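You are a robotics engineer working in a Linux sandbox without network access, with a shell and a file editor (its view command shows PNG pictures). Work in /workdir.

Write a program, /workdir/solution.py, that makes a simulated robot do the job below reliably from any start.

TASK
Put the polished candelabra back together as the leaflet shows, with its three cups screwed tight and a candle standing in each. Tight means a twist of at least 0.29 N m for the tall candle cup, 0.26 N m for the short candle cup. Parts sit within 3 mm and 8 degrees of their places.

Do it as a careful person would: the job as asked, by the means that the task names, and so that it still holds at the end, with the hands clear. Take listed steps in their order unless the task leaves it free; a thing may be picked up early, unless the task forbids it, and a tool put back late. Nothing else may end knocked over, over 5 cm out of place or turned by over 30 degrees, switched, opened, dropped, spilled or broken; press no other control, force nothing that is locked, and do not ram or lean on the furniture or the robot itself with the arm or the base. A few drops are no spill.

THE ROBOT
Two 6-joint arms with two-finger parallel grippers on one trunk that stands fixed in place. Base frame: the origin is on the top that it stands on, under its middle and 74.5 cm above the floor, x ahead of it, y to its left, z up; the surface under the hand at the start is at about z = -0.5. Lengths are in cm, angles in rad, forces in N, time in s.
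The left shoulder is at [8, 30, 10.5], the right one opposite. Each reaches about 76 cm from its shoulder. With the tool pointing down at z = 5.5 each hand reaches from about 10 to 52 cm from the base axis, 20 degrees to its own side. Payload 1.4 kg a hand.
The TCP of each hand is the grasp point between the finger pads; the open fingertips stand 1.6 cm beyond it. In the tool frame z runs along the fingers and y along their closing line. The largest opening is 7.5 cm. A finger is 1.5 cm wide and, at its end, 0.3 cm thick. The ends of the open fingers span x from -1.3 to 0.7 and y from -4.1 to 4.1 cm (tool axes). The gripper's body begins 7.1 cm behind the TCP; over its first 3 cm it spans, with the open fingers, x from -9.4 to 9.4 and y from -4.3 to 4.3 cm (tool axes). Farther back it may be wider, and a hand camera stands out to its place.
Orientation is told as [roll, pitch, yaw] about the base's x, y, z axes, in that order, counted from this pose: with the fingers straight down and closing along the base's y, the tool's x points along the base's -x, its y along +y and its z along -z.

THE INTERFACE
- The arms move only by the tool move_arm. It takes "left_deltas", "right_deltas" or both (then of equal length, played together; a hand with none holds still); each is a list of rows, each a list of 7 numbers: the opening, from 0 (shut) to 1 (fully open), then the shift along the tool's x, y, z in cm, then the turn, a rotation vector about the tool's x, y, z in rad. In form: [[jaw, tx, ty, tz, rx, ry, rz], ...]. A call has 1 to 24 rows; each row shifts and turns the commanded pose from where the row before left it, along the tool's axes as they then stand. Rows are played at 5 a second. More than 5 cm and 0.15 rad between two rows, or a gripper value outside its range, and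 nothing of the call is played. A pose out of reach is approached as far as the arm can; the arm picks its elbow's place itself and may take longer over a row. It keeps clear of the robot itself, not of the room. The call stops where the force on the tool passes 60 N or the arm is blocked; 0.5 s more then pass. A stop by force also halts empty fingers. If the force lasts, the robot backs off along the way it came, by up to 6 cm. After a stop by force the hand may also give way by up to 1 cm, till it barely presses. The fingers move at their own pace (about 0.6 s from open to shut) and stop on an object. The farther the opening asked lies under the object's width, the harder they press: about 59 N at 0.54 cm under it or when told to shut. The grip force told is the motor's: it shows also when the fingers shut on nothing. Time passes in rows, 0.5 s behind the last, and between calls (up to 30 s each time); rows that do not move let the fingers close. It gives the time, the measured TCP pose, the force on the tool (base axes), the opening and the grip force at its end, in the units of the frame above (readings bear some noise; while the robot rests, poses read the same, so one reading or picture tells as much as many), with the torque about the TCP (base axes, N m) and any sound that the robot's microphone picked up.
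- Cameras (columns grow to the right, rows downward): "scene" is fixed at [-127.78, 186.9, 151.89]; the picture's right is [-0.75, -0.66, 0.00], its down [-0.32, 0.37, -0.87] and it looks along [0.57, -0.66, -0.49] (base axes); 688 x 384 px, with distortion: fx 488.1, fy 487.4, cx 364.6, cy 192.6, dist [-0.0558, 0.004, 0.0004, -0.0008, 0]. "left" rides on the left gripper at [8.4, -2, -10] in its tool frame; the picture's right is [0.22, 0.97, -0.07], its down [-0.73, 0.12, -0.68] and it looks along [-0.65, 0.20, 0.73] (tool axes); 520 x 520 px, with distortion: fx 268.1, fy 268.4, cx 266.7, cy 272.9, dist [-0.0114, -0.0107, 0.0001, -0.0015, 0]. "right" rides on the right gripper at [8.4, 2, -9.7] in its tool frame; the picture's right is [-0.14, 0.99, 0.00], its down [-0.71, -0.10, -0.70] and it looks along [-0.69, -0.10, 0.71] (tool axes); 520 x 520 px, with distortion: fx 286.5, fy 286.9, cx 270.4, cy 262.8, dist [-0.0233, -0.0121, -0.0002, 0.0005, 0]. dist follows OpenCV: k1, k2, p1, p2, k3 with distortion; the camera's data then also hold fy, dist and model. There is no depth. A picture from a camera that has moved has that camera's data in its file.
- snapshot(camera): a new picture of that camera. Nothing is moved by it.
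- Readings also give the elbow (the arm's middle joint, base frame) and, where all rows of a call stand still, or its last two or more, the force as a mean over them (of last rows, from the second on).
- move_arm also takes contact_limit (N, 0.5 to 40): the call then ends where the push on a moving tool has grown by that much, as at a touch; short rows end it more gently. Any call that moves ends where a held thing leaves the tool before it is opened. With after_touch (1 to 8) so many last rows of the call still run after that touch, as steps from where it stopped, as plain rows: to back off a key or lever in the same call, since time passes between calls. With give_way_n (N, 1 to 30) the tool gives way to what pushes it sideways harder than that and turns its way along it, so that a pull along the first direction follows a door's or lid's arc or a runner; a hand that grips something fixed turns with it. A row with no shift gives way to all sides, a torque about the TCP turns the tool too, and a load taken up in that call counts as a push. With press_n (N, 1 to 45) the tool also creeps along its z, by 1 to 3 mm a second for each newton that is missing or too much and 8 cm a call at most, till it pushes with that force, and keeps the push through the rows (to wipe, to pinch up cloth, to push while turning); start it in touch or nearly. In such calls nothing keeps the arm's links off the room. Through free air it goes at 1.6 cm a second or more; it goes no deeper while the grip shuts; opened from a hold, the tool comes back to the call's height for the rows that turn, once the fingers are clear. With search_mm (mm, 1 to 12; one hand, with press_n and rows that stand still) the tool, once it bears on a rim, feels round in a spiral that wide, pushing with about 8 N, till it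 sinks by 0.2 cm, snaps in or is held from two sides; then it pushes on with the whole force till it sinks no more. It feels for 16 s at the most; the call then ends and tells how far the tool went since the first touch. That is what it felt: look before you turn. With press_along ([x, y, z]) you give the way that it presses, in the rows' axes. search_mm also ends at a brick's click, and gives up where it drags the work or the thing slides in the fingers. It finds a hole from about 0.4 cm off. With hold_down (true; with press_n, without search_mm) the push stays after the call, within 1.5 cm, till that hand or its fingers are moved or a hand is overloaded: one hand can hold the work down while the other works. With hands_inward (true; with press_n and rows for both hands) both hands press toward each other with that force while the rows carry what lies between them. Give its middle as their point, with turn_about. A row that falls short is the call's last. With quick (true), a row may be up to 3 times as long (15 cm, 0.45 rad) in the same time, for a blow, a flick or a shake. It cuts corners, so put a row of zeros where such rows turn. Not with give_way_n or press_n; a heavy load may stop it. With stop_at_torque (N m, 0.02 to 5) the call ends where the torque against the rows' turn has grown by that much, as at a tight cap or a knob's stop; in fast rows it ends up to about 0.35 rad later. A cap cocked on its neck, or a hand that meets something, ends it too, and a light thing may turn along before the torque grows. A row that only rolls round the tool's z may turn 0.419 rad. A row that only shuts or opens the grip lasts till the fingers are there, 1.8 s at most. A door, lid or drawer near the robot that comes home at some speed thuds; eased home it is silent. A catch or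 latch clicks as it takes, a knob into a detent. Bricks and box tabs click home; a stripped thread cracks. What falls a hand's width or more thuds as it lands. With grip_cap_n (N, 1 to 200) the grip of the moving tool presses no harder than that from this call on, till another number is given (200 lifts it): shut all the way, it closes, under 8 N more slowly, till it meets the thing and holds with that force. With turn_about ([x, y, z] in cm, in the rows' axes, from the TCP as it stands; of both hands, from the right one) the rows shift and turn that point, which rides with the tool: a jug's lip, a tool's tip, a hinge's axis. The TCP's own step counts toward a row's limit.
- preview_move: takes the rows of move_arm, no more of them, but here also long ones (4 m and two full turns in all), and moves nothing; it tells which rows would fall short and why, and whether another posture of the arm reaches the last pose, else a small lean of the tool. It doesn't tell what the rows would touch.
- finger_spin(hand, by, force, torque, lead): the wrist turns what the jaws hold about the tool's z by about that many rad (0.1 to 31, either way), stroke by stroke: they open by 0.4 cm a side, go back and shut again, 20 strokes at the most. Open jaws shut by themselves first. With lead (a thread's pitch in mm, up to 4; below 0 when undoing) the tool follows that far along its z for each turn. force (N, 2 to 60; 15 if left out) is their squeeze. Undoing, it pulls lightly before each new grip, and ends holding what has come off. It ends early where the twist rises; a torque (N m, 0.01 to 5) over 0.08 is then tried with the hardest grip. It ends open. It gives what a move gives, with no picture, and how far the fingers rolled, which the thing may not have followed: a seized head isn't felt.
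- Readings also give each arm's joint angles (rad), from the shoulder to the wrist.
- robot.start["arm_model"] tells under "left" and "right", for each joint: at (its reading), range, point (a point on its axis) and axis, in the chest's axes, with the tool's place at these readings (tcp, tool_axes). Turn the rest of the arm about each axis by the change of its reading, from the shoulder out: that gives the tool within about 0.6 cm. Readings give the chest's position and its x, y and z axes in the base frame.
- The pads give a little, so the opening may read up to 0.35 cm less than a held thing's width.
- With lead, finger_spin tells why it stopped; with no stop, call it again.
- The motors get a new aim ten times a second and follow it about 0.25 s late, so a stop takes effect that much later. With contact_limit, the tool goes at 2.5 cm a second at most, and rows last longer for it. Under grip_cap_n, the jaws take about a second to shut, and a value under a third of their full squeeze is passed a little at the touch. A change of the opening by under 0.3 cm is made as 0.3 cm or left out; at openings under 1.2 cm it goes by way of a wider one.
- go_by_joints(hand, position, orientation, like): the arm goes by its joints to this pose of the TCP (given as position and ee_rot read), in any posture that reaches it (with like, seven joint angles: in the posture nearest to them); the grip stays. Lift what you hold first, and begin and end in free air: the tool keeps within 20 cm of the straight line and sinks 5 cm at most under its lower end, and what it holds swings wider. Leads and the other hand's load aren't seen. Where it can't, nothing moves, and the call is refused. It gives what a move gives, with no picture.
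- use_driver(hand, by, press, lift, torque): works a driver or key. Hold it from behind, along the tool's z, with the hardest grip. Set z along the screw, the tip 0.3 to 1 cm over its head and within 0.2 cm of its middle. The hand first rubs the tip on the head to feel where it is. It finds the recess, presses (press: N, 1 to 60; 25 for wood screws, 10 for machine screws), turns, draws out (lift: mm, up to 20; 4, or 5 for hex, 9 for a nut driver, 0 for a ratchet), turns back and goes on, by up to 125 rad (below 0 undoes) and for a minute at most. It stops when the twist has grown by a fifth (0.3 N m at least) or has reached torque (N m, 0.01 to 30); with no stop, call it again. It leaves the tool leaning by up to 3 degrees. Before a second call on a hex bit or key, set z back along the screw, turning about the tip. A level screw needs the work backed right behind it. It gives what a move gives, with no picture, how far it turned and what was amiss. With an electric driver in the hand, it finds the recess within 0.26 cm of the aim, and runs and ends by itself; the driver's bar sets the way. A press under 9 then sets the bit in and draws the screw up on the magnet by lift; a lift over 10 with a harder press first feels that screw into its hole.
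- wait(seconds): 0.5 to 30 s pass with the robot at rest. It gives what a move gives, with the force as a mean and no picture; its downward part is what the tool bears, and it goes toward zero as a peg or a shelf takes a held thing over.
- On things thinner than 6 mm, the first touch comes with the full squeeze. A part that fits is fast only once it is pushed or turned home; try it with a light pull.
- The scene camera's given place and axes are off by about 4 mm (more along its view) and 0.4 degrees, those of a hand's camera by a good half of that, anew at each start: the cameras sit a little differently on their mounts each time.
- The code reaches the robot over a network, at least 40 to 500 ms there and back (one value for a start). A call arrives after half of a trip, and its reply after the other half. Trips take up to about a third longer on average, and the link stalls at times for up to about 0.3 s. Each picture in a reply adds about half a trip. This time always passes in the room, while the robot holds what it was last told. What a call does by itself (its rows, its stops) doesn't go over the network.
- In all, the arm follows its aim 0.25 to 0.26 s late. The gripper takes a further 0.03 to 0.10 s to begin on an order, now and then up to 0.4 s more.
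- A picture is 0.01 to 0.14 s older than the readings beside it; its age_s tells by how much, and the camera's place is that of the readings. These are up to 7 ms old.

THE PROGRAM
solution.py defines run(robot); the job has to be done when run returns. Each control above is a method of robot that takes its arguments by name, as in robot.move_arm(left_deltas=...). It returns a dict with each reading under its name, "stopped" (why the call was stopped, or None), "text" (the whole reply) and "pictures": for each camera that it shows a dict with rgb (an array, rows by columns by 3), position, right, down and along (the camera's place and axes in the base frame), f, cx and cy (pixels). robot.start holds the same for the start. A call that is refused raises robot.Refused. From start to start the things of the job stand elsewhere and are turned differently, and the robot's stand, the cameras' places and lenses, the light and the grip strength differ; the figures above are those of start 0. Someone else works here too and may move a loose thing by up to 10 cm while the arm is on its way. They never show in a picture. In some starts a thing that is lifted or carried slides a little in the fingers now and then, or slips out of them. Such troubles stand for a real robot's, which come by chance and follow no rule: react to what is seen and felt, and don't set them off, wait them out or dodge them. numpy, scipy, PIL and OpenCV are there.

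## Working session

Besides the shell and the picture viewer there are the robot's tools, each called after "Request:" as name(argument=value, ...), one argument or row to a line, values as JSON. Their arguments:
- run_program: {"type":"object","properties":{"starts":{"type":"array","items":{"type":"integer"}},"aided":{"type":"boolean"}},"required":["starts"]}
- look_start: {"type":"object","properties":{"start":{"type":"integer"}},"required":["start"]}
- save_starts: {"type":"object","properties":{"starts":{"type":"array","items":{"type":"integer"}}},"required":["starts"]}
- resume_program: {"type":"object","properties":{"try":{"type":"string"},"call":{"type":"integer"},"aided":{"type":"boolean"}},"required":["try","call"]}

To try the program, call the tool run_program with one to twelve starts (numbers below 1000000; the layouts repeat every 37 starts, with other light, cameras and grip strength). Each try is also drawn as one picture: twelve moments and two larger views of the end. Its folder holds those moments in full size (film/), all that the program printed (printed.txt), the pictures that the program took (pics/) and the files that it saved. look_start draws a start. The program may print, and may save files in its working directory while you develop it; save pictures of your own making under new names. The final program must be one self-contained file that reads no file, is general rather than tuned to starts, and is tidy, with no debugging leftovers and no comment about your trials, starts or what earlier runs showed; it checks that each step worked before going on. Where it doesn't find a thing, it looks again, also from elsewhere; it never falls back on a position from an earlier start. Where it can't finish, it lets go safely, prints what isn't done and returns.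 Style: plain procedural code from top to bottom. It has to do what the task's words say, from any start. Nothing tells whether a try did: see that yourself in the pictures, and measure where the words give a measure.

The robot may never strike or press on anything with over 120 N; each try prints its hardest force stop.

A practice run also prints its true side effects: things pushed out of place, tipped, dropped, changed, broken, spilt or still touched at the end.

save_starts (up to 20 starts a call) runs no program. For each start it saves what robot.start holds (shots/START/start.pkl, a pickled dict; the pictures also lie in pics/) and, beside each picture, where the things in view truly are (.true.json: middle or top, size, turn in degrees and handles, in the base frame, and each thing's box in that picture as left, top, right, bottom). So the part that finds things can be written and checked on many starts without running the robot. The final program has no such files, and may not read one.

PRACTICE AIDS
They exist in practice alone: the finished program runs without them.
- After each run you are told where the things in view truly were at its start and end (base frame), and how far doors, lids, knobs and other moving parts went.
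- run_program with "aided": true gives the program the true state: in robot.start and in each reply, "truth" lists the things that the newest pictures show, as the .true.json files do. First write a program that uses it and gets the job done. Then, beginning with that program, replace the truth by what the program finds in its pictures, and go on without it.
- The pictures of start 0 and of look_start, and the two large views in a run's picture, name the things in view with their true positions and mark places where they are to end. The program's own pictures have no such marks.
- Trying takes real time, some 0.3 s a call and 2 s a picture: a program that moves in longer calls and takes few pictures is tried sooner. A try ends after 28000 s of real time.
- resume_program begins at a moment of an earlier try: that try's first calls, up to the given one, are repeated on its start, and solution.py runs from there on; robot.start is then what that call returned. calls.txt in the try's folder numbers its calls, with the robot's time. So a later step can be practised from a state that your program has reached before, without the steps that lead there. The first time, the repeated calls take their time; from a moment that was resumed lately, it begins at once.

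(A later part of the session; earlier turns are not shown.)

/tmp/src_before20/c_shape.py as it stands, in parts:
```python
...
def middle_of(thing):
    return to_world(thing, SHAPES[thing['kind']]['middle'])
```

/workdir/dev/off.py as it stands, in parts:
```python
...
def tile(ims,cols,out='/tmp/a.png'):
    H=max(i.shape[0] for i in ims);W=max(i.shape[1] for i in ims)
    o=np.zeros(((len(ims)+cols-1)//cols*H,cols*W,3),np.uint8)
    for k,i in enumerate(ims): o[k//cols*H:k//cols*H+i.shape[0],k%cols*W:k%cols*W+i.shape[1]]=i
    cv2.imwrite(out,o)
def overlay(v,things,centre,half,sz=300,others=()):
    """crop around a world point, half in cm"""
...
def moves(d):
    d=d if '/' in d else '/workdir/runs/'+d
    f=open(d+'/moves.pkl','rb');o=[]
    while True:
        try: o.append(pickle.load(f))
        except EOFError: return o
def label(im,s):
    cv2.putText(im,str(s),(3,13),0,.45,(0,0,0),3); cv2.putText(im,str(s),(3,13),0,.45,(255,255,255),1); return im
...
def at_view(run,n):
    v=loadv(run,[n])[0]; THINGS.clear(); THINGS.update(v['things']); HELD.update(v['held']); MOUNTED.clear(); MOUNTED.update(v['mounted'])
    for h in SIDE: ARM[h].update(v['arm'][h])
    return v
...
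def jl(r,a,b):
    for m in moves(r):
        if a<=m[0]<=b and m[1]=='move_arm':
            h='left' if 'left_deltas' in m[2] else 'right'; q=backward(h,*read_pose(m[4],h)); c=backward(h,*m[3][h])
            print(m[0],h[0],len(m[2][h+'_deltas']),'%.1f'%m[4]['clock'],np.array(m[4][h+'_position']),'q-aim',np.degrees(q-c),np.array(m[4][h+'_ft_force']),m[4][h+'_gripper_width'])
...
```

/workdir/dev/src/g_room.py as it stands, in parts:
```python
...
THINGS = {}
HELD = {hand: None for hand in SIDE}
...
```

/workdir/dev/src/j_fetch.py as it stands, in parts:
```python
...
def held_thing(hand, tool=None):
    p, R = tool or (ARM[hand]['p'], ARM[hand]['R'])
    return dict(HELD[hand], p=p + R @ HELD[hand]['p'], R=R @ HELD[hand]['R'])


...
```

```bash
cd /workdir/dev; cat wrap.py main.py off.py lg sub.py; cat /tmp/w1.py /tmp/w2.py; ls ../runs | tail -15; df -h /workdir | tail -1
```

```text
# ================= dev wrapper
import pickle, os, time, traceback, glob
np.set_printoptions(precision=2, suppress=True, linewidth=200)
cv2.setNumThreads(1)
DEV = {'calls': 0, 'clock': 0, 'nv': 0, 'tag': '', 'done': []}
def log(*a): print('[%d %.0fs c%.0f]' % (DEV['calls'], DEV['clock'], time.process_time()), *a, file=open('log.txt', 'a'), flush=True)
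class Spy:
    def __init__(s, robot): s.r = robot; s.start = robot.start; s.Refused = robot.Refused
    def __getattr__(s, name):
        def call(**kw):
            r = getattr(s.r, name)(**kw); DEV['calls'] += 1; DEV['clock'] = r.get('clock', DEV['clock'])
            if r.get('truth'): DEV['truths'] = (DEV.get('truths', []) + [r['truth']])[-2:]
            if name not in ('snapshot', 'preview_move'):
                DEV['r'] = r
                pickle.dump((DEV['calls'], name, kw, {h: ARM[h].get('aim') for h in SIDE}, {k: v for k, v in r.items() if k not in ('pictures', 'truth')}), open('moves.pkl', 'ab'))
                if r.get('stopped') or said(r): log('SAID', r['stopped'], said(r)[:300])
            return r
        return call
def said(r): return ' '.join(l for l in r['text'].split('\n') if not l.startswith(('left_', 'right_', 'chest', 'clock', 'stops so far')) and 'joints allow' not in l).strip()
_take_view = take_view
def take_view(robot, hand):
    v = _take_view(robot, hand); v['n'] = DEV['nv']; DEV['nv'] += 1
    d = {k: v[k] for k in ('hand', 'K', 'width', 'q', 'hands', 'n')}
    d.update(rgb=cv2.imencode('.png', v['rgb'])[1], tag=DEV['tag'], call=DEV['calls'], things=dict(THINGS), held=dict(HELD), truth=DEV.get('truths', [None])[-1], mounted=set(MOUNTED),
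             arm={h: dict(ARM[h]) for h in SIDE})
    os.makedirs('v', exist_ok=True); pickle.dump(d, open('v/%03d.pkl' % v['n'], 'wb'))
    return v
def overlay(v,things,centre,half,sz=300,others=()):
    c,z=project(v,np.array(centre,float)); r=half*v['K'][0,0]/z*norm(centre-v['p'])/z; k=sz/(2*r)
    up=project(v,centre+UP*.5)[0]-c; a=np.arctan2(up[0],-up[1]) if norm(up)>.15*r/half*.5 else np.pi
    A=k*np.array([[np.cos(a),np.sin(a)],[-np.sin(a),np.cos(a)]]); M=np.c_[A,sz/2-A@c]
    im=cv2.warpAffine(v['rgb'][:,:,::-1].copy(),M,(sz,sz),flags=cv2.INTER_CUBIC)
    for i,t in enumerate(things):
        e=outline(v,t,[o for o in things if o is not t]+list(others))
        for p in e['pixels']@A.T+M[:,2]: cv2.circle(im,(int(p[0]*16),int(p[1]*16)),14,[(255,0,255),(255,255,0),(0,0,255),(255,0,0)][i%4],-1,cv2.LINE_AA,4)
    return im
def shot(tag, views, things, centre):
    os.makedirs('o', exist_ok=True); others = [THINGS[n] for n in MOUNTED if all(THINGS[n]['kind'] != t['kind'] for t in things)]
    im = np.hstack([overlay(v, things, centre, 3.2, 260, others) for v in views]); cv2.putText(im, '%d %s' % (views[0]['n'], tag), (3, 13), 0, .45, (255, 255, 255), 1)
    cv2.imwrite('o/%03d %s.png' % (views[0]['n'], tag), im)
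def diff(a, b): return '%s %s' % (a['p'] - b['p'], np.degrees(turn_vector(a['R'] @ b['R'].T)).round(1))
KIND = {'turned stem': 'stem', 'scrolled arm': 'arm', 'tall candle cup': 'tall cup', 'short candle cup': 'short cup', 'drip pan': 'pan', 'short striped candle': 'candle', 'candelabra foot': 'foot'}
def truth(robot, name):
    T = [t for x in DEV.get('truths', []) for t in x if t['name'] in KIND]; o = []
    for n in dict.fromkeys([name, 'arm', 'foot']):
        c = [t for t in T[::-1] if n in THINGS and KIND[t['name']] == THINGS[n]['kind'] and norm(t['centre'] - middle_of(THINGS[n])) < 4]
        if c: o.append('%s %s y%s t%s' % (n, c[0]['centre'], c[0]['yaw'], c[0]['tilt']))
    return ' TRUE ' + ' '.join(o) if o else ''
STATE = ['THINGS', 'HELD', 'ARM', 'MOUNT', 'ERROR', 'WHITE', 'WOOD_YELLOW', 'DEV', 'MOUNTED', 'TIGHTENED', 'TWISTS']
def save(tag):
    log('SAVE', tag); pickle.dump({k: globals()[k] for k in STATE}, open('state_%d.pkl' % DEV['calls'], 'wb')); pickle.dump((MOUNT, ERROR, WHITE, WOOD_YELLOW), open('cal.pkl', 'wb'))
def restore(robot):
    for f in sorted(glob.glob('/workdir/runs/*/state_*.pkl'), reverse=True):
        s = pickle.load(open(f, 'rb')); r = s['DEV']['r']
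        if abs(r['clock'] - robot.start.get('clock', -99)) < 8 and all(norm(np.array(r[h + '_position']) - robot.start[h + '_position']) < 0.05 for h in SIDE):
            for k in STATE: globals()[k].update(s[k])
            pickle.dump((MOUNT, ERROR, WHITE, WOOD_YELLOW), open('cal.pkl', 'wb')); note_readings(robot.start); log('restored', f, robot.start['clock']); return True
    raise RuntimeError('no state for %s' % robot.start['text'])
def rd(h, r=None):
    r = r or DEV['r']; a = ARM[h]
    return 'lag %s F %s T %s w %.2f g %.0f' % (read_pose(r, h)[0] - a['aim'][0], np.array(r[h + '_ft_force']), np.array(r[h + '_ft_torque']), a['width'], r[h + '_grasp_force'])

class suppress(suppress):
    def __exit__(s, t, e, tb):
        r = super().__exit__(t, e, tb)
        if r: log('suppressed', e)
        return r
def run(robot):
    robot = Spy(robot)
    try:
        if robot.start.get('clock', 1) > 0: restore(robot); views = 'resume'
        else:
            begin(robot); DEV['tag'] = 'survey'; views = survey(robot)
        assemble(robot, views)
        make_safe(robot)
    except Exception: log('CRASH', traceback.format_exc())
    log('END', steps_left(), DEV.get('troubles'))
import glob,pickle,sys,time,os
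for _f in sorted(glob.glob('/workdir/dev/src/*.py')): exec(compile(open(_f).read(),_f,'exec'))
np.set_printoptions(precision=2,suppress=True,linewidth=200)
def load(d):
    sh,M,E=pickle.load(open(d+'/shots.pkl','rb'))[:3]
    MOUNT.update(M); ERROR.update({h:np.r_[E[h],np.zeros(6)][:24] for h in E}); V=[]
    for s in sh:
        pic=dict(s['pic']); pic['rgb']=cv2.imdecode(pic['rgb'],1)
        v=make_view(s['h'],pic,s['r'][s['h']+'_gripper_width']); v['s']=s; V.append(v); o=OTHER[s['h']]
        v['hands']=hand_things(*v['tool'],v['width'])+hand_things(*true_pose(o,backward(o,*read_pose(s['r'],o))),s['r'][o+'_gripper_width']); mark_open(v,hand_things(*v['tool'],v['width']))
    T={}
    for s in sh[:16]:
        for t in s['truth'] or []: T[t['name'],tuple(t['centre'])]=t
    return V,list(T.values())
def ortho(v,o,ex,ey,xr,yr,ppc,gridstep=1,lab=2):
    xs=np.arange(xr[0],xr[1],1/ppc); ys=np.arange(yr[1],yr[0],-1/ppc)
    P=np.array(o,float)+xs[None,:,None]*np.array(ex)+ys[:,None,None]*np.array(ey)
    uv,z=project(v,P); uv[z<0.5]=-9
    im=cv2.remap(v['rgb'][:,:,::-1].copy(),uv[...,0].astype('f4'),uv[...,1].astype('f4'),cv2.INTER_CUBIC)
    return addgrid(im,xr,yr,ppc,gridstep,lab) if gridstep else im
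def addgrid(im,xr,yr,ppc,gridstep=1,lab=2):
    g=im.copy()
    for k in range(int(np.ceil(xr[0]/gridstep)),int(xr[1]/gridstep)+1):
        u=int(round((k*gridstep-xr[0])*ppc)); cv2.line(g,(u,0),(u,9999),(255,255,0) if k%lab else (0,0,255),1)
    for k in range(int(np.ceil(yr[0]/gridstep)),int(yr[1]/gridstep)+1):
        u=int(round((yr[1]-k*gridstep)*ppc)); cv2.line(g,(0,u),(9999,u),(255,255,0) if k%lab else (0,0,255),1)
    im=cv2.addWeighted(im,.72,g,.28,0)
    for k in range(-200,200,lab):
        cv2.putText(im,'%g'%(k*gridstep),(int((k*gridstep-xr[0])*ppc),12),0,.4,(255,0,255),1); cv2.putText(im,'%g'%(k*gridstep),(0,int((yr[1]-k*gridstep)*ppc)),0,.4,(255,0,255),1)
    return im
def tile(ims,cols,out='/tmp/a.png'):
    H=max(i.shape[0] for i in ims);W=max(i.shape[1] for i in ims)
    o=np.zeros(((len(ims)+cols-1)//cols*H,cols*W,3),np.uint8)
    for k,i in enumerate(ims): o[k//cols*H:k//cols*H+i.shape[0],k%cols*W:k%cols*W+i.shape[1]]=i
    cv2.imwrite(out,o)
def overlay(v,things,centre,half,sz=300,others=()):
    """crop around a world point, half in cm"""
    c,z=project(v,np.array(centre,float)); r=half*v['K'][0,0]/z*norm(centre-v['p'])/z; k=sz/(2*r)
    up=project(v,centre+UP*.5)[0]-c; a=np.arctan2(up[0],-up[1]) if norm(up)>.15*r/half*.5 else np.pi
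    A=k*np.array([[np.cos(a),np.sin(a)],[-np.sin(a),np.cos(a)]]); M=np.c_[A,sz/2-A@c]
    im=cv2.warpAffine(v['rgb'][:,:,::-1].copy(),M,(sz,sz),flags=cv2.INTER_CUBIC)
    for i,t in enumerate(things):
        e=outline(v,t,[o for o in things if o is not t]+list(others))
        for p in e['pixels']@A.T+M[:,2]: cv2.circle(im,(int(p[0]*16),int(p[1]*16)),14,[(255,0,255),(255,255,0),(0,0,255),(255,0,0)][i%4],-1,cv2.LINE_AA,4)
    return im
def near_views(V,c,n=4):
    c=np.array(c,float)
    ok=[v for v in V if np.isfinite(seen_values(v,v['open'],c[None]))[0]]
    return sorted(ok,key=lambda v:norm(v['p']-c))[:n]
def loadv(d,ns=None):
    d=d if '/' in d else '/workdir/runs/'+d
    for a,b in zip((MOUNT,ERROR,WHITE,WOOD_YELLOW),pickle.load(open(d+'/cal.pkl','rb'))): a.update(b)
    V=[]; ERROR.update({h:np.r_[ERROR[h],0,0,0][:24] for h in SIDE})
    for f in sorted(glob.glob(d+'/v/*.pkl')):
        if ns is not None and int(f[-7:-4]) not in ns: continue
        v=pickle.load(open(f,'rb')); v['rgb']=cv2.imdecode(v['rgb'],1); place_view(v,np.zeros(6))
        if v['tag']=='survey':
            v['hands']=[t for h in SIDE for t in hand_things(*true_pose(h,v['arm'][h]['q']),v['arm'][h]['width'])]
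        mark_open(v,hand_things(*v['tool'],v['width'])); mark_colours(v); V.append(v)
    return V
def moves(d):
    d=d if '/' in d else '/workdir/runs/'+d
    f=open(d+'/moves.pkl','rb');o=[]
    while True:
        try: o.append(pickle.load(f))
        except EOFError: return o
def label(im,s):
    cv2.putText(im,str(s),(3,13),0,.45,(0,0,0),3); cv2.putText(im,str(s),(3,13),0,.45,(255,255,255),1); return im
KIND = {'turned stem': 'stem', 'scrolled arm': 'arm', 'tall candle cup': 'tall cup', 'short candle cup': 'short cup', 'drip pan': 'pan', 'short striped candle': 'candle', 'candelabra foot': 'foot'}
def truth_in(b,T):
    tb=[t for t in T if t['name']=='candelabra foot'][0]
    o=np.array(tb['centre'][:2]+[tb['foot_top_z'][0]]); G=b['R']@about(2,-np.radians(tb['yaw']))
    return [dict(t,kind=KIND[t['name']],c=b['p']+G@(t['centre']-o),a=np.radians(t['yaw'])+heading(G[:,0])) for t in T if t['name'] in KIND]
def loadall(d):
    V,b,T,*c=pickle.load(open('/workdir/data/%s/all.pkl'%d,'rb'))
    for x,y in zip((MOUNT,ERROR,WHITE,WOOD_YELLOW),c): x.update(y)
    return V,b,truth_in(b,T)
def state(run,call):
    s=pickle.load(open('/workdir/runs/%s/state_%d.pkl'%(run,call),'rb')); THINGS.clear(); MOUNTED.clear()
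    for k in s: globals().setdefault(k,{}).update(s[k])
def log(*a): print(*a)
def diff(a, b): return '%s %s' % (a['p'] - b['p'], np.degrees(turn_vector(a['R'] @ b['R'].T)).round(1))
def rss():
def at_view(run,n):
    v=loadv(run,[n])[0]; THINGS.clear(); THINGS.update(v['things']); HELD.update(v['held']); MOUNTED.clear(); MOUNTED.update(v['mounted'])
    for h in SIDE: ARM[h].update(v['arm'][h])
    return v
DEV={}
def jl(r,a,b):
    for m in moves(r):
        if a<=m[0]<=b and m[1]=='move_arm':
            h='left' if 'left_deltas' in m[2] else 'right'; q=backward(h,*read_pose(m[4],h)); c=backward(h,*m[3][h])
            print(m[0],h[0],len(m[2][h+'_deltas']),'%.1f'%m[4]['clock'],np.array(m[4][h+'_position']),'q-aim',np.degrees(q-c),np.array(m[4][h+'_ft_force']),m[4][h+'_gripper_width'])
def steps_of(r):
    M=moves(r); o=[]
    for a,m,n in zip(M,M[1:],M[2:]):
        if m[1]!='move_arm' or m[4]['stopped']: continue
        h='left' if 'left_deltas' in m[2] else 'right'
        o.append(dict(n=m[0],h=h,rows=len(m[2][h+'_deltas']),q0=backward(h,*read_pose(a[4],h)),q=backward(h,*read_pose(m[4],h)),a0=backward(h,*m[3][h]),a=backward(h,*n[3][h]),F=np.array(m[4][h+'_ft_force']),open=m[2][h+'_deltas'][0][0],dt=m[4]['clock']-a[4]['clock']))
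    return o
#!/bin/sh
awk -F'[[ ]' -v a=$2 -v b=$3 '$2+0>=a && $2+0<=b' /workdir/runs/$1/log.txt | grep -Ev "${4:-xxxx}" | sed 's/ [0-9]*s c[0-9]*\]//; s/^\[//; s/  */ /g; s/\[ /[/g; s/ \]/]/g; s/; the commanded pose.*//; s/\b0\.\([0-9]\)/.\1/g' | cut -c1-${5:-190}
def sub(f,a,b):
    f='/workdir/dev/src/'+f if '/' not in f else f
    s=open(f).read(); assert s.count(a)==1,(f,a,s.count(a)); open(f,'w').write(s.replace(a,b))
def subdef(f,name,new):
    import re
    f='/workdir/dev/src/'+f if '/' not in f else f
    s=open(f).read(); m=re.search(r'^def %s\(.*?(?=^\S|\Z)'%name,s[0:].replace('def %s('%name,'def %s('%name),re.S|re.M)
    i=s.index('def %s('%name); m=re.compile(r'^\S',re.M).search(s,s.index('\n',i)+1); j=m.start() if m else len(s)
    open(f,'w').write(s[:i]+(new.strip('\n')+'\n\n\n' if new.strip() else '')+s[j:])
exec(open('/workdir/dev/off.py').read())
for r,n,h in ('021_start9',152,'left'),('021_start5',110,'left'):
    v=at_view(r,n); print(r,ARM['left']['q'],ARM['right']['q'],ARM['left']['p'],ARM['right']['p'])
    q=np.vstack([ARM[h]['q'],joint_line(h,ARM[h]['q'],mirrored(h,PARK),1.5,.1)]); print(clearance(h,*true_pose(h,q),7.5)[:20])
    for i in range(5):
        t=time.time()
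        try: print(len(plan_way(h,ARM[h]['q'],mirrored(h,PARK),7.5)),time.time()-t)
        except NoWay: print('no',time.time()-t)
exec(open('/workdir/dev/off.py').read())
def test(h):
    print('  q',ARM['left']['q'],ARM['right']['q'],ARM['left']['p'],ARM['right']['p'],ARM['left']['claims'] and 1,ARM['right']['claims'] and 1)
    for h in SIDE:
        q=np.vstack([ARM[h]['q'],joint_line(h,ARM[h]['q'],mirrored(h,PARK),1.5,.1)]); print('  ',h,clearance(h,*true_pose(h,q),ARM[h]['width'])[:16])
for r,n in ('021_start11',951),('021_start6',1433):
    state(r,n); print(r); test('left')
def lastview(r,call):
    return max(int(f[-7:-4]) for f in glob.glob('/workdir/runs/%s/v/*.pkl'%r) if pickle.load(open(f,'rb'))['call']<=call)
for r,c,name in ('021_start0',1069,'right candle'),('021_start2',998,'right candle'),('021_start4',502,'right pan'),('021_start6',1265,'middle candle'):
    n=lastview(r,c); at_view(r,n); note_readings([m for m in moves(r) if m[0]<=c][-1][4]); print(r,name,n,[h for h in SIDE if HELD[h]],THINGS['foot']['p'])
    hand='right'; p,R=pose_for(hand,seat(name)); entry=seat(name)['p']+entry_depth(name)*UP
    own=unit((camera_pose(hand,p,R,ERROR[hand])[0]-entry)*[1,1,0]); print('  own',own,ARM[hand]['q'])
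    liking=lambda o:-3*np.abs(unit(o)@own)-3*np.abs(unit(o)[:,2]-.25)-.15*norm(o)
    ARM[hand]['claims']=[(p+h*UP,R) for h in (0,HOVER)]
    G=list(viewpoints('left',entry+.3*UP,liking,(10,26),[STEPS[name][1]])); print('  n',len(G))
    for g in G[:3]+G[10::30][:4]:
        q=joint_line('left',ARM['left']['q'],g,1.5,.1); o=camera_pose('left',*true_pose('left',g),ERROR['left'])[0]-entry
        print('   ',g,o,'%.1f'%liking(o[None])[0],'%.1f'%clearance('left',*true_pose('left',q),7.5).min())
019_start8
019_start9
020_start8
021_start0
021_start1
021_start10
021_start11
021_start2
021_start3
021_start4
021_start5
021_start6
021_start7
021_start8
021_start9
/dev/vda        252G  6.0G   76G   8% /
```

```bash
cd /workdir/dev; ls ../runs/021_start4 | head -30; ./lg 021_start4 20 110 "down " 
```

```text
cal.pkl
calls.txt
film
film.png
log.txt
moves.pkl
o
pics
printed.txt
solution.py
state_173.pkl
state_223.pkl
state_276.pkl
state_38.pkl
state_428.pkl
state_478.pkl
state_556.pkl
state_596.pkl
state_637.pkl
state_676.pkl
state_717.pkl
state_95.pkl
v
38 board [34.99 9. .3] .9801826571375488 [array([5.8 , 30.3 , -.38]), array([5.71, -29.36, -.38])]
38 foot [.04 .03 .01] [-0. -0. .3] .65 yaw .3
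38 seat stem False .14 [-.09 .01 -.22] [-3.7 -1.6 -0.]
38 seat arm False .08 [-.16 -.06 .03] [2.2 2.2 -1.]
38 seat tall cup False .08 [-.1 .09 -.27] [2.8 4.1 -.1]
38 found stem [12.26 21.09 1.1] [-.99 .07 -.11]
38 found arm [48.43 30.86 1.73] [.01 .01 1.]
38 found tall cup [20.55 -4.76 2.86] [-0. 0. 1.]
38 found left pan [31.36 22.78 .68] [-0. 0. 1.]
38 found right pan [35.4 -6.31 .9] [0. 0. 1.]
38 found left cup [20.61 38.28 1.8] [-.31 .93 .22]
38 found right cup [21.48 -21.48 1.64] [-.3 .93 .21]
38 found left candle [43.63 -10.13 5.92] [-0. -0. 1.]
38 found middle candle [43.4 -15.27 5.95] [-0. -0. 1.]
38 found right candle [43.18 -20.43 5.91] [-0. -0. 1.]
38 SAVE before stem
39 plan stem left [2.2 -.1 .4 3.5 -2.1 0.] -3.8 refused 0 (array([35.82, 31.68, 2.3]), array([.07, .99, -.11]))
41 pick look stem 16 .86 [.02 0. .13] [-.4 -2.1 -.1]
45 pick look stem 17 .89 [.05 .04 .08] [.6 -1.1 -.1]
48 at grip [.06 .03 -.01] lag [.09 -.06 -.07] F [.7 .7 -.6] T [-.02 -.01 -.02] w 5.01 g 0
49 shut [.05 .03 -.02] lag [.08 -.06 -.08] F [.3 .4 .3] T [.02 .02 -.01] w 3.46 g 59
51 held 18 .90 [-.02 .04 .14] [-.9 -.1 .5]
54 held 19 .91 [-0. -.01 -.04] [-1.2 -.3 -.1]
57 SAID stopped in row 1 (left hand): the held thing left the tool
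57 TROUBLE stem a move was stopped: stopped in row 1 (left hand): the held thing left the tool
78 REGAIN right [-1.32 -.29 .03 -.24 -.66 -2.02]
95 foot [.01 .05 .01] [-0. -0. .6] .63 yaw .9
95 seat stem False .11 [.07 -.09 .68] [-5.4 2.9 -0.]
95 seat arm False .08 [-.15 -.13 .03] [1.1 3.6 -1.]
95 seat tall cup False .09 [.4 .5 -0.] [7.3 1.3 0.]
95 found stem [35.88 37.3 2.07] [.08 .99 -.12]
95 found arm [48.46 30.86 1.76] [.01 .01 1.]
95 found tall cup [20.56 -4.7 2.91] [0. -0. 1.]
95 found left pan [31.38 22.83 .81] [0. 0. 1.]
95 found right pan [35.3 -6.41 .62] [-0. 0. 1.]
95 found left cup [20.3 39.03 1.14] [.01 -0. 1.]
95 found right cup [21.4 -21.44 1.67] [-.3 .93 .22]
95 found left candle [43.59 -10.2 5.98] [-.01 0. 1.]
95 found middle candle [43.39 -15.36 6.] [-.01 0. 1.]
95 found right candle [43.12 -20.5 6.02] [0. 0. 1.]
95 SAVE before stem
96 plan stem left [2.2 -.1 .4 3.5 1. 0.] -3.4 refused 0 None
98 pick look stem 36 .84 [.03 -.07 .08] [-1.5 -.1 1.1]
105 pick look stem 37 .69 [.08 -.1 -.12] [3.1 -.1 .1]
107 at grip [.06 .02 .05] lag [-0. .04 -.1] F [1.4 .2 -.5] T [-.03 -.01 -.04] w 4.97 g 0
108 shut [.15 .13 .02] lag [.09 .15 -.13] F [0. .1 -.4] T [-.03 .02 -.01] w 3.46 g 60
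110 held 38 .79 [-.03 -.02 .15] [-.7 .2 -0.]
```

View /workdir/start0/pics/000_scene.png

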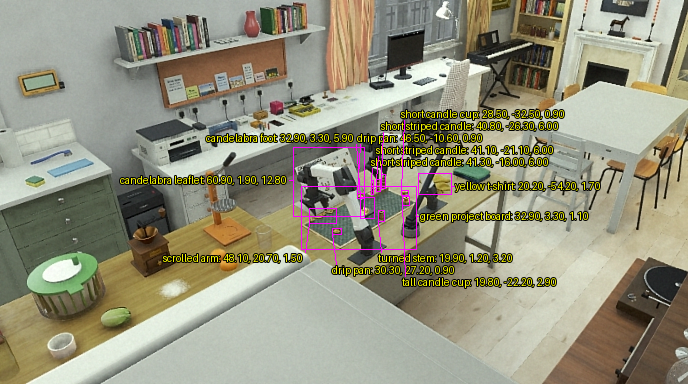

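```bash
cd /workdir/dev; ./lg 021_start4 590 760 "down |candle|fixed|seat " ; python3 - <<'E'
exec(open('/workdir/dev/off.py').read())
jl('021_start4',50,60)
for m in moves('021_start4'):
    if m[0]==57: print(m[4]['text'][-600:])
E
```

```text
591 foot [-.08 .02 -.01] [0. -0. .4] .65 yaw -.1
591 arm [-0. 0. -0.] [0. 0. -.1]
591 near [.01 .01 .02] view shift [0. -0. 0.]
591 near [.01 .01 .02] view shift [-0. 0. -.01]
591 held 125 .62 [-.03 .04 .02] [.3 .5 2.3]
591 LOWERED right pan height -.05 peck [0. 0. 0.]
596 foot [.08 -.03 .01] [0. 0. -.4] .71 yaw -.5
596 arm [-0. 0. -0.] [0. 0. -.1]
596 SEATED right pan .57 [.04 -.1 -.05] [-1.5 -.3 -0.] TRUE right pan [35.3, .3, 10.6] y-42.0 t0 arm [35.6, 8.6, 10.1] y-92.0 t0 foot [35.6, 8.6, 5.8] y-93.0 t0
596 SAVE before left cup
599 plan left cup left [2.9 -.25 .6 2.9 .2 0.] -1.3 refused 0 None
601 pick look left cup 129 .33 [.27 .08 0.] [0. .1 -.5]
601 TROUBLE left cup the short cup is no longer where it was
637 foot [.03 .07 -.01] [0. -0. .7] .70 yaw .2
637 arm [-0. 0. -0.] [0. 0. -.2]
637 found left cup [20.34 39.11 1.17] [.01 -.01 1.]
637 found right cup [21.43 -21.37 1.73] [-.29 .93 .22]
637 SAVE before left cup
638 plan left cup left [2.9 -.25 .6 2.9 .2 0.] -1.3 refused 0 None
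640 pick look left cup 146 .36 [.29 .05 -0.] [0. 0. -.6]
640 TROUBLE left cup the short cup is no longer where it was
675 REGAIN right [.61 .85 -1.44 .96 .76 -.27]
676 foot [.05 -.02 -.02] [0. -0. -.2] .72 yaw -.0
676 arm [-0. 0. 0.] [0. 0. -.2]
676 found left cup [20.35 39.04 1.15] [.01 -0. 1.]
676 found right cup [21.42 -21.39 1.67] [-.3 .93 .22]
676 SAVE before left cup
677 plan left cup left [2.9 -.25 .6 2.9 .2 0.] -1.3 refused 0 None
679 pick look left cup 163 .34 [.26 .14 -0.] [0. .1 -.5]
679 TROUBLE left cup the short cup is no longer where it was
685 REGAIN left [-.56 .19 -.1 -1.27 -.61 -1.52]
702 REGAIN right [-.15 .79 -1.53 1.18 .37 -.46]
717 foot [-.03 .03 -0.] [0. -0. .3] .70 yaw .2
717 arm [-0. 0. 0.] [0. 0. -.3]
717 found right cup [21.41 -21.36 1.76] [-.3 .93 .23]
717 SAVE before left cup
717 TROUBLE left cup no hand can take the short cup
50 l 6 123.7 [13.77 20.72  6.38] q-aim [ 0.31 -5.72 -6.93 11.95 -0.27  0.41] [-0.7 -1.1 -2.5] 3.46
52 l 11 127.1 [33.39 22.9  13.97] q-aim [  8.76  -0.85 -22.6  -16.13 -14.17  44.03] [-1.2  1.  -1.5] 3.46
53 l 12 130.3 [36.21 33.41  7.11] q-aim [  7.22  21.87  -0.3    7.57 -16.32  59.84] [-0.1  0.1 -1.5] 3.46
55 l 3 131.9 [36.22 33.47  4.18] q-aim [-0.32  2.65  4.16 -6.59  0.01 -0.75] [ 0.3  0.2 -0.7] 3.46
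56 l 1 132.9 [36.24 33.63  4.24] q-aim [-0.12  0.08  0.34 -0.27 -0.3   0.12] [ 1.3 -0.5  1.1] 3.52
57 l 1 133.5 [36.29 34.15  4.89] q-aim [ 0.1  -0.23  0.12  0.45 -1.57  0.12] [-0.4 -0.4  2.4] 0.0
58 l 1 134.4 [36.33 34.29  5.12] q-aim [-0.03 -0.21  0.04  0.07 -0.72  0.02] [-1.1  0.4  0.7] 0.0
59 l 1 135.6 [36.32 34.29  5.13] q-aim [ 0.03 -0.15  0.23 -0.04 -0.09  0.28] [ 0.3  0.1 -0.8] 1.6
60 l 22 140.8 [33.21 34.07 46.33] q-aim [ 22.35 -40.4  -42.75  -2.78  27.25 -76.75] [ 0.7  0.3 -1. ] 1.6
-1.347]
left_elbow: [15.6, 27.6, 35.72]
right_position: [33.13, -34.16, 46.29]
right_ee_rot: [-0.03, -1.333, -0.12]
right_ft_force: [0.1, -0.1, -0.1]
right_ft_torque: [0.0, 0.0, 0.02]
right_gripper_width: 7.5
right_grasp_force: 0.0
right_joint angles: [-0.15, -0.398, 0.0, 1.197, 1.009, 1.573, -0.007]
right_elbow: [-2.11, -28.8, 34.8]
left joints allow a turn about the tool's z of: [0.698, -3.665]
chest position: [0.01, 0.0, 10.5]
chest axes: [[1.0, 0.0, 0.0], [0.0, 1.0, 0.0], [0.0, 0.0, 1.0]]
stopped in row 1 (left hand): the held thing left the tool; the commanded pose is now the measured one
```

```bash
cd /workdir/dev; ./lg 021_start11 150 225 "candle|fixed|seat " ; ./lg 021_start6 430 505 "candle|fixed|seat "
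```

```text
155 pick look tall cup 41 .85 [.01 -.03 .03] [.2 .3 .5]
157 at grip [.04 -0. .07] lag [.08 .05 -.12] F [.5 1.4 -.8] T [.01 -.02 0.] w 4.65 g 0
158 shut [-.03 .04 -.01] lag [.01 .09 -.2] F [-1.7 .1 .1] T [-.01 -.01 -.01] w 3.08 g 57
160 held 42 .73 [.67 -.06 -.41] [4.6 9.5 1.3]
163 held 43 .81 [.02 -.04 -.03] [.3 -.2 .3]
168 held 44 .76 [.17 .26 -.54] [9.7 -1.5 2.2]
174 down .36 [-.01 -.15 .24] [1.6 1.9 7.7] T [.07 .14 -.04] w 3.08 g 57
175 down .06 [0. -.14 .46] [3.2 4.6 14.6] T [.07 .23 -.07] w 3.08 g 57
179 set down 45 .42 [-.38 -1.85 .37] [-6.6 1.7 1.7]
179 TROUBLE tall cup the tall cup did not stay where it was put
214 foot [-.12 -.01 -.02] [0. -0. .9] .68 yaw -.7
214 arm [-0. 0. 0.] [0. -0. -.3]
214 found tall cup [40.65 19.55 3.18] [.23 .89 .4]
214 found left pan [30.44 31.29 1.5] [-0. 0. 1.]
214 found right pan [42.93 -1.62 1.18] [-.02 .02 1.]
214 found left cup [21.7 23.52 2.28] [-.25 -.96 .11]
214 found right cup [10.18 -16.39 1.12] [.66 .75 .04]
214 SAVE before tall cup
215 plan tall cup left [4.5 -.25 .6 2.9 .6 0.] -.1 refused 0 None
217 pick look tall cup 62 .82 [-.08 .04 -.11] [1.1 -.2 -.5]
221 pick look tall cup 63 .71 [.06 -0. -.09] [-.2 -.6 -.3]
222 at grip [.05 -0. -.06] lag [.04 .05 .02] F [-1.6 -.5 .2] T [-.01 -.04 -.01] w 4.65 g 0
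223 shut [.04 -.05 -.11] lag [.03 0. -.03] F [.5 .5 .3] T [-.05 -.02 -.01] w 3.04 g 57
225 held 64 .84 [-.04 .03 .07] [.4 -0. -.5]
431 plan left pan left [.95 .15 1. 5. .6 0.] -.1 refused 0 None
433 pick look left pan 73 .84 [.35 .07 .06] [.1 -.9 -1.5]
440 pick look left pan 74 .75 [.1 .02 .07] [.1 -.7 .1]
445 at grip [-.09 .08 -.08] lag [.09 .07 -.15] F [-.5 -.3 1.6] T [.08 .04 .02] w 6.79 g 0
446 shut [-.03 .09 -.04] lag [.15 .08 -.1] F [-.6 -.1 1.7] T [-.01 0. -.02] w 4.90 g 58
447 SAID stopped in row 6 (left hand): the held thing left the tool
447 TROUBLE left pan a move was stopped: stopped in row 6 (left hand): the held thing left the tool
485 REGAIN right [-.11 -.79 1.8 -.87 -.34 -.53]
486 foot [-.04 -.17 -.04] [0. -0. 1.3] .68 yaw .1
486 arm [-0. 0. 0.] [0. 0. -.3]
486 found left pan [27.54 20.9 1.56] [-0. .01 1.]
486 found right pan [45.1 -9.46 1.33] [-0. -0. 1.]
486 found left cup [18.27 16.46 2.4] [-.96 .19 .2]
486 found right cup [19.5 -1.14 2.52] [.73 .63 .26]
486 SAVE before left pan
487 plan left pan left [.95 .15 1. 5. .6 0.] -.2 refused 0 None
489 pick look left pan 91 .82 [.33 0. .04] [.2 -.8 .3]
495 pick look left pan 92 .72 [.11 .14 .06] [.3 -.9 -.2]
497 at grip [.05 -.04 .01] lag [.11 -.15 .18] F [.5 -.3 1.4] T [.07 .03 -.06] w 6.81 g 0
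498 shut [.1 .06 -.03] lag [.16 -.05 .13] F [-1.6 -.9 .3] T [-.01 -.01 .01] w 4.83 g 59
499 SAID stopped in row 6 (left hand): the held thing left the tool
499 TROUBLE left pan a move was stopped: stopped in row 6 (left hand): the held thing left the tool
```

```bash
cd /workdir/dev; export OMP_NUM_THREADS=1; python3 - <<'E'
exec(open('/workdir/dev/off.py').read())
ims=[]
for r,n,name in [('021_start4',129,'left cup'),('021_start4',19,None),('021_start11',41,'tall cup'),('021_start11',42,None),('021_start11',44,None),('021_start11',45,None),('021_start6',73,'left pan'),('021_start6',74,'left pan')]:
    v=at_view(r,n); h=v['hand']
    t=THINGS[name] if name else (held_thing(h,v['tool']) if HELD[h] else None)
    c=middle_of(t) if t else v['tool'][0]+5*v['tool'][1][:,2]
    ims.append(label(overlay(v,[t] if t else [],c,5,300),f'{r[4:]} {n}'))
tile(ims,4)
jl('021_start11',160,178)
E
```

```text
161 l 10 284.5 [30.83 -3.5  25.87] q-aim [ 33.95 -17.64  -9.98  -8.44   6.32  46.68] [ 0.7 -0.2 -0.9] 3.08
162 l 18 288.9 [42.43 24.94  6.74] q-aim [ 55.11  20.79  10.12  21.17  43.67 134.71] [ 0.   0.  -0.7] 3.08
164 l 4 291.0 [42.38 24.92  3.76] q-aim [ 0.15  1.13  5.13 -6.48 -0.57  0.01] [ 0.6 -0.5 -0.8] 3.08
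165 l 1 292.0 [42.38 24.78  3.67] q-aim [ 0.05  0.15 -0.11  0.07 -0.25  0.31] [ 0.4 -0.1 -1.5] 3.08
166 l 1 293.0 [42.37 24.74  3.66] q-aim [-0.03  0.01 -0.06 -0.08 -0.95 -0.03] [-0.5 -0.1 -0.7] 3.08
167 l 1 294.0 [42.39 24.68  3.71] q-aim [ 0.07  0.19 -0.28  0.09 -0.8   0.14] [ 0.2 -0.4 -0.9] 3.08
169 l 3 295.9 [42.36 24.07  2.08] q-aim [ 3.12  5.16 -0.94  2.18  7.57  8.33] [-1.7 -0.1 -0.5] 3.08
170 l 1 296.9 [42.34 24.03  2.09] q-aim [-0.01 -0.16  0.09 -0.43 -0.71 -0.17] [2.1 0.7 2.8] 3.08
171 l 1 297.9 [42.31 24.04  2.08] q-aim [ 0.05 -0.03 -0.15 -0.15 -0.41  0.07] [-1.  -0.2  1.1] 3.08
172 l 1 298.9 [42.33 24.09  2.06] q-aim [ 0.1  -0.17 -0.03 -0.47 -0.1  -0.3 ] [-1.1 -0.9  0. ] 3.08
173 l 1 299.9 [42.32 24.01  2.05] q-aim [ 0.02 -0.17 -0.05 -0.42  0.3  -0.11] [1.1 1.7 2.8] 3.08
174 l 1 300.9 [42.27 23.99  1.99] q-aim [ 0.16 -0.12  0.07 -0.49  0.85 -0.09] [1.6 1.9 7.7] 3.08
175 l 1 301.9 [42.28 24.    1.91] q-aim [ 0.27 -0.41  0.18 -0.54  1.46 -0.06] [ 3.2  4.6 14.6] 3.08
176 l 1 302.9 [42.31 24.    2.  ] q-aim [ 0.31 -0.49 -0.8   0.83  1.88 -0.01] [1.4 1.7 8.5] 3.08
177 l 1 305.0 [42.55 23.91  2.14] q-aim [ 0.23 -0.12 -0.78  0.04  1.54  0.24] [ 0.2 -0.4  2. ] 4.65
178 l 6 307.0 [42.48 24.17  6.98] q-aim [ 0.63 -2.63 -8.15 10.46  1.48  0.47] [ 0.2  0.3 -1.2] 4.65
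```

View /tmp/a.png

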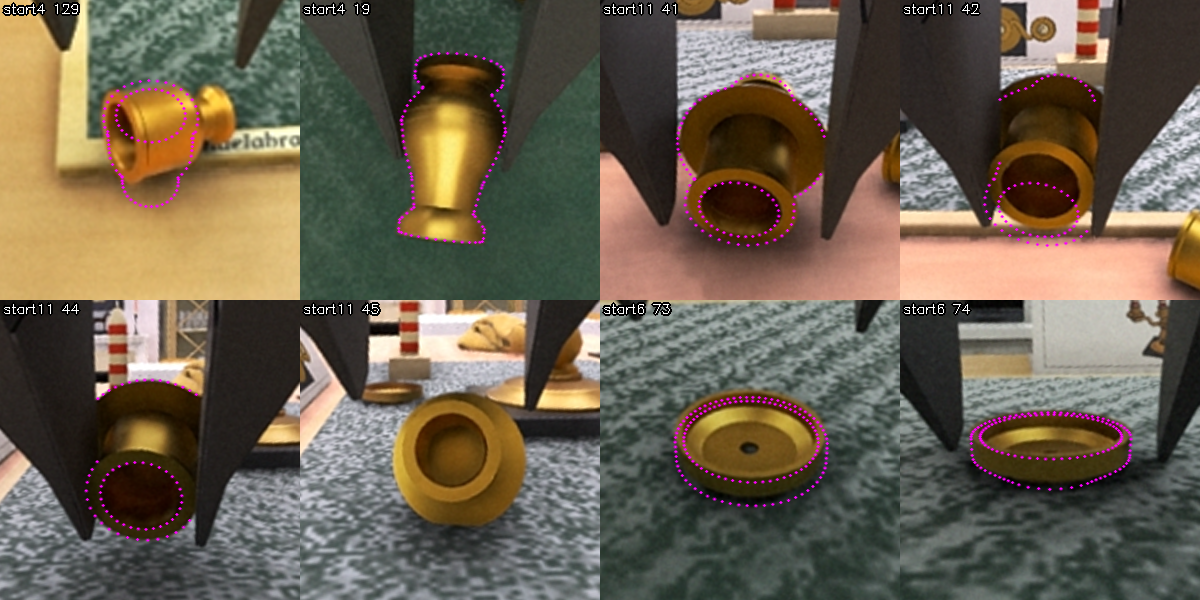

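```bash
cd /workdir/dev; grep -n "TROUBLE\|SAID\|SAVE" ../runs/021_start10/log.txt | cut -c1-170; echo; grep -n "TROUBLE\|SAID\|SAVE" ../runs/021_start9/log.txt | cut -c1-170
```

```text
16:[38 75s c30] SAVE before stem
57:[91 161s c36] SAVE before arm
93:[142 225s c46] SAVE before tall cup
138:[195 292s c54] SAVE before screwing tall cup
182:[359 493s c61] SAVE before left pan
220:[405 550s c69] SAVE before right pan
257:[453 607s c72] SAVE before left cup
498:[691 878s c152] TROUBLE left cup there is no free way for the right arm
518:[745 976s c159] SAVE before left cup
519:[745 976s c160] TROUBLE left cup no hand can take the short cup
534:[780 1050s c167] SAVE before left cup
741:[962 1298s c277] SAVE before screwing left cup
779:[1092 1457s c286] TROUBLE left cup the left cup is not on its thread
795:[1134 1541s c292] SAVE before left cup
796:[1134 1541s c292] SAVE before screwing left cup
831:[1183 1605s c305] SAVE before right cup
832:[1185 1617s c305] TROUBLE right cup no hand can take the short cup
847:[1219 1683s c311] SAVE before right cup
848:[1219 1683s c311] TROUBLE right cup no hand can take the short cup
863:[1254 1755s c317] SAVE before right cup
864:[1254 1755s c317] TROUBLE right cup no hand can take the short cup
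879:[1288 1827s c323] SAVE before right cup
880:[1288 1827s c324] TROUBLE right cup no hand can take the short cup

16:[38 75s c33] SAVE before stem
58:[90 158s c37] SAVE before arm
225:[271 325s c59] SAVE before tall cup
259:[322 390s c64] SAVE before screwing tall cup
313:[479 576s c68] SAVE before left pan
348:[522 630s c71] SAVE before right pan
385:[571 690s c78] SAVE before left cup
428:[653 801s c89] SAVE before screwing left cup
476:[835 1023s c93] SAVE before right cup
506:[872 1079s c103] TROUBLE right cup there is no free way for the left arm
513:[897 1134s c104] SAID None heard: thud
528:[913 1164s c109] SAVE before right cup
529:[913 1164s c109] TROUBLE right cup no hand can take the short cup
550:[947 1235s c115] SAVE before right cup
551:[947 1235s c115] TROUBLE right cup no hand can take the short cup
572:[982 1309s c121] SAVE before right cup
573:[982 1309s c122] TROUBLE right cup no hand can take the short cup
```

```bash
cd /workdir/dev; ./lg 021_start10 453 560 "candle|fixed|seat |foot|  arm|near" | head -60; ls ../runs/021_start10/o | grep "left cup" | head -40 | tr '\n' ';'; python3 - <<'E'
import cv2,glob,numpy as np
f=sorted(glob.glob('/workdir/runs/021_start10/o/*left cup*'))
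ims=[cv2.imread(x) for x in f[:8]]
cv2.imwrite('/tmp/a.png',np.vstack([np.hstack(ims[i:i+2]) for i in range(0,8,2)]))
E
```

```text
453 SAVE before left cup
458 plan left cup right [2.9 -.25 .6 2.9 -.9 0.] -5.5 refused 2 (array([27.95, 24.2 , 1.16]), array([-.68, -.73, .04]))
460 pick look left cup 83 .81 [.04 -.16 0.] [-.5 -.2 -.6]
467 pick look left cup 84 .80 [.26 -.18 -.02] [-.1 -0. -1.4]
472 at grip [-.02 .19 .07] lag [-.14 1.13 .61] F [-.1 1. 6.4] T [.06 -.09 -.01] w 4.03 g 0
473 shut [.12 .04 -.04] lag [-.01 .98 .5] F [-.1 0. 3.] T [.09 -.02 .02] w 2.92 g 50
475 held 85 .90 [.13 -.02 -.06] [-1.1 -.7 -3.9]
477 held 86 .92 [-.22 .28 -.32] [-3.2 3.2 5.6]
481 held 87 .91 [.04 .01 -.1] [-1. .9 -.3]
487 down .54 [.08 -.12 -.03] [-.8 1.1 -.1] T [.02 -.01 -.05] w 2.92 g 50
488 down .24 [-.14 -.06 .14] [.2 -.1 .1] T [-.01 .03 -.02] w 2.92 g 50
489 down -.06 [-.11 -.06 .19] [-.6 0. -.5] T [-.04 .04 0.] w 2.92 g 50
490 down -.36 [-.07 .13 .37] [.3 0. 1.1] T [-.03 .01 -.03] w 2.92 g 50
491 down -.66 [.03 .46 .67] [-.3 -.2 4.3] T [-.05 .08 .01] w 2.92 g 50
495 set down 88 .88 [.63 .54 -.3] [-7.7 7.4 -.2]
497 plan left cup left [2.9 -.25 .6 2.9 .8 0.] -1.4 refused 0 None
500 pick look left cup 89 .90 [-.05 .26 .08] [1.6 -1.6 -.6]
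504 pick look left cup 90 .87 [.07 .08 -.07] [-1.9 1.8 -.1]
507 at grip [.03 -.01 .03] lag [.06 -.02 .07] F [-.3 -1.1 -.4] T [-.01 -.04 .05] w 4.50 g 0
508 shut [.06 .07 .03] lag [.09 .05 .07] F [-.4 -.4 1.1] T [.01 -.02 .02] w 2.91 g 50
510 held 91 .88 [-.03 -.11 -.11] [-2.6 5.3 -.3]
512 suppressed there is no free way for the right arm
515 watch d 17.3 along .05 up .28
517 held 92 .58 [-.14 .07 -.11] [4.4 13.7 -6.2]
521 held 94 .61 [-.12 .05 .03] [-.9 -1.5 .2]
521 line up [.1 -.46 -.1] 1.4
524 held 96 .63 [-.01 -.01 -.02] [.1 .2 -2.9]
524 line up [-.01 .26 .3] .2
527 held 98 .71 [.1 -.04 .02] [-.8 -2. -.8]
527 line up [.46 .03 -.31] 2.7
530 held 100 .73 [.05 -.01 .02] [.1 -.7 -2.2]
530 line up [-.23 .04 -.07] 1.4
536 down 1.33 [.05 -.06 .07] [-.1 -.6 1.3] T [0. -.01 -.02] w 2.91 g 50
537 down 1.03 [.24 -.16 .36] [0. -.4 2.8] T [.03 .03 -.03] w 2.91 g 50
538 down .73 [.32 -.32 .57] [-1.2 .5 2.3] T [.01 .06 .03] w 2.91 g 50
540 held 102 .76 [.05 -.01 .01] [-.2 .1 -1.7]
540 LOWERED left cup height 1.18 peck [0. 0. 0.]
544 held 104 .65 [-.07 .01 -.03] [.4 .9 -.9]
544 line up [.4 -.04 -.22] .4
547 held 106 .71 [-.03 .02 .02] [-.2 -.6 -2.5]
547 line up [.11 .15 -.21] 1.0
552 down 1.36 [-.05 -.03 .04] [-.2 -.6 -.2] T [.02 .04 -.01] w 2.91 g 50
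553 down 1.06 [.15 -.03 .32] [-1.8 -.1 2.1] T [.03 .06 .03] w 2.91 g 50
554 down .76 [.29 -.18 .59] [-.4 .8 3.5] T [.01 .05 -.01] w 2.91 g 50
556 held 108 .78 [.1 -.03 .02] [-.2 -.6 -4.4]
556 LOWERED left cup height 1.23 peck [0. 0. 0.]
560 held 110 .71 [-.15 .06 -.05] [1. 1.8 .9]
560 line up [.6 -.26 -.03] 2.2
092 left cup.png;094 left cup.png;096 left cup.png;098 left cup.png;100 left cup.png;102 left cup.png;104 left cup.png;106 left cup.png;108 left cup.png;110 left cup.png;112 left cup.png;114 left cup.png;116 left cup.png;118 left cup.png;120 left cup.png;122 left cup.png;124 left cup.png;126 left cup.png;128 left cup.png;130 left cup.png;132 left cup.png;134 left cup.png;136 left cup.png;138 left cup.png;140 left cup.png;142 left cup.png;144 left cup.png;146 left cup.png;148 left cup.png;150 left cup.png;152 left cup.png;192 left cup.png;194 left cup.png;196 left cup.png;198 left cup.png;200 left cup.png;202 left cup.png;204 left cup.png;206 left cup.png;208 left cup.png;
```

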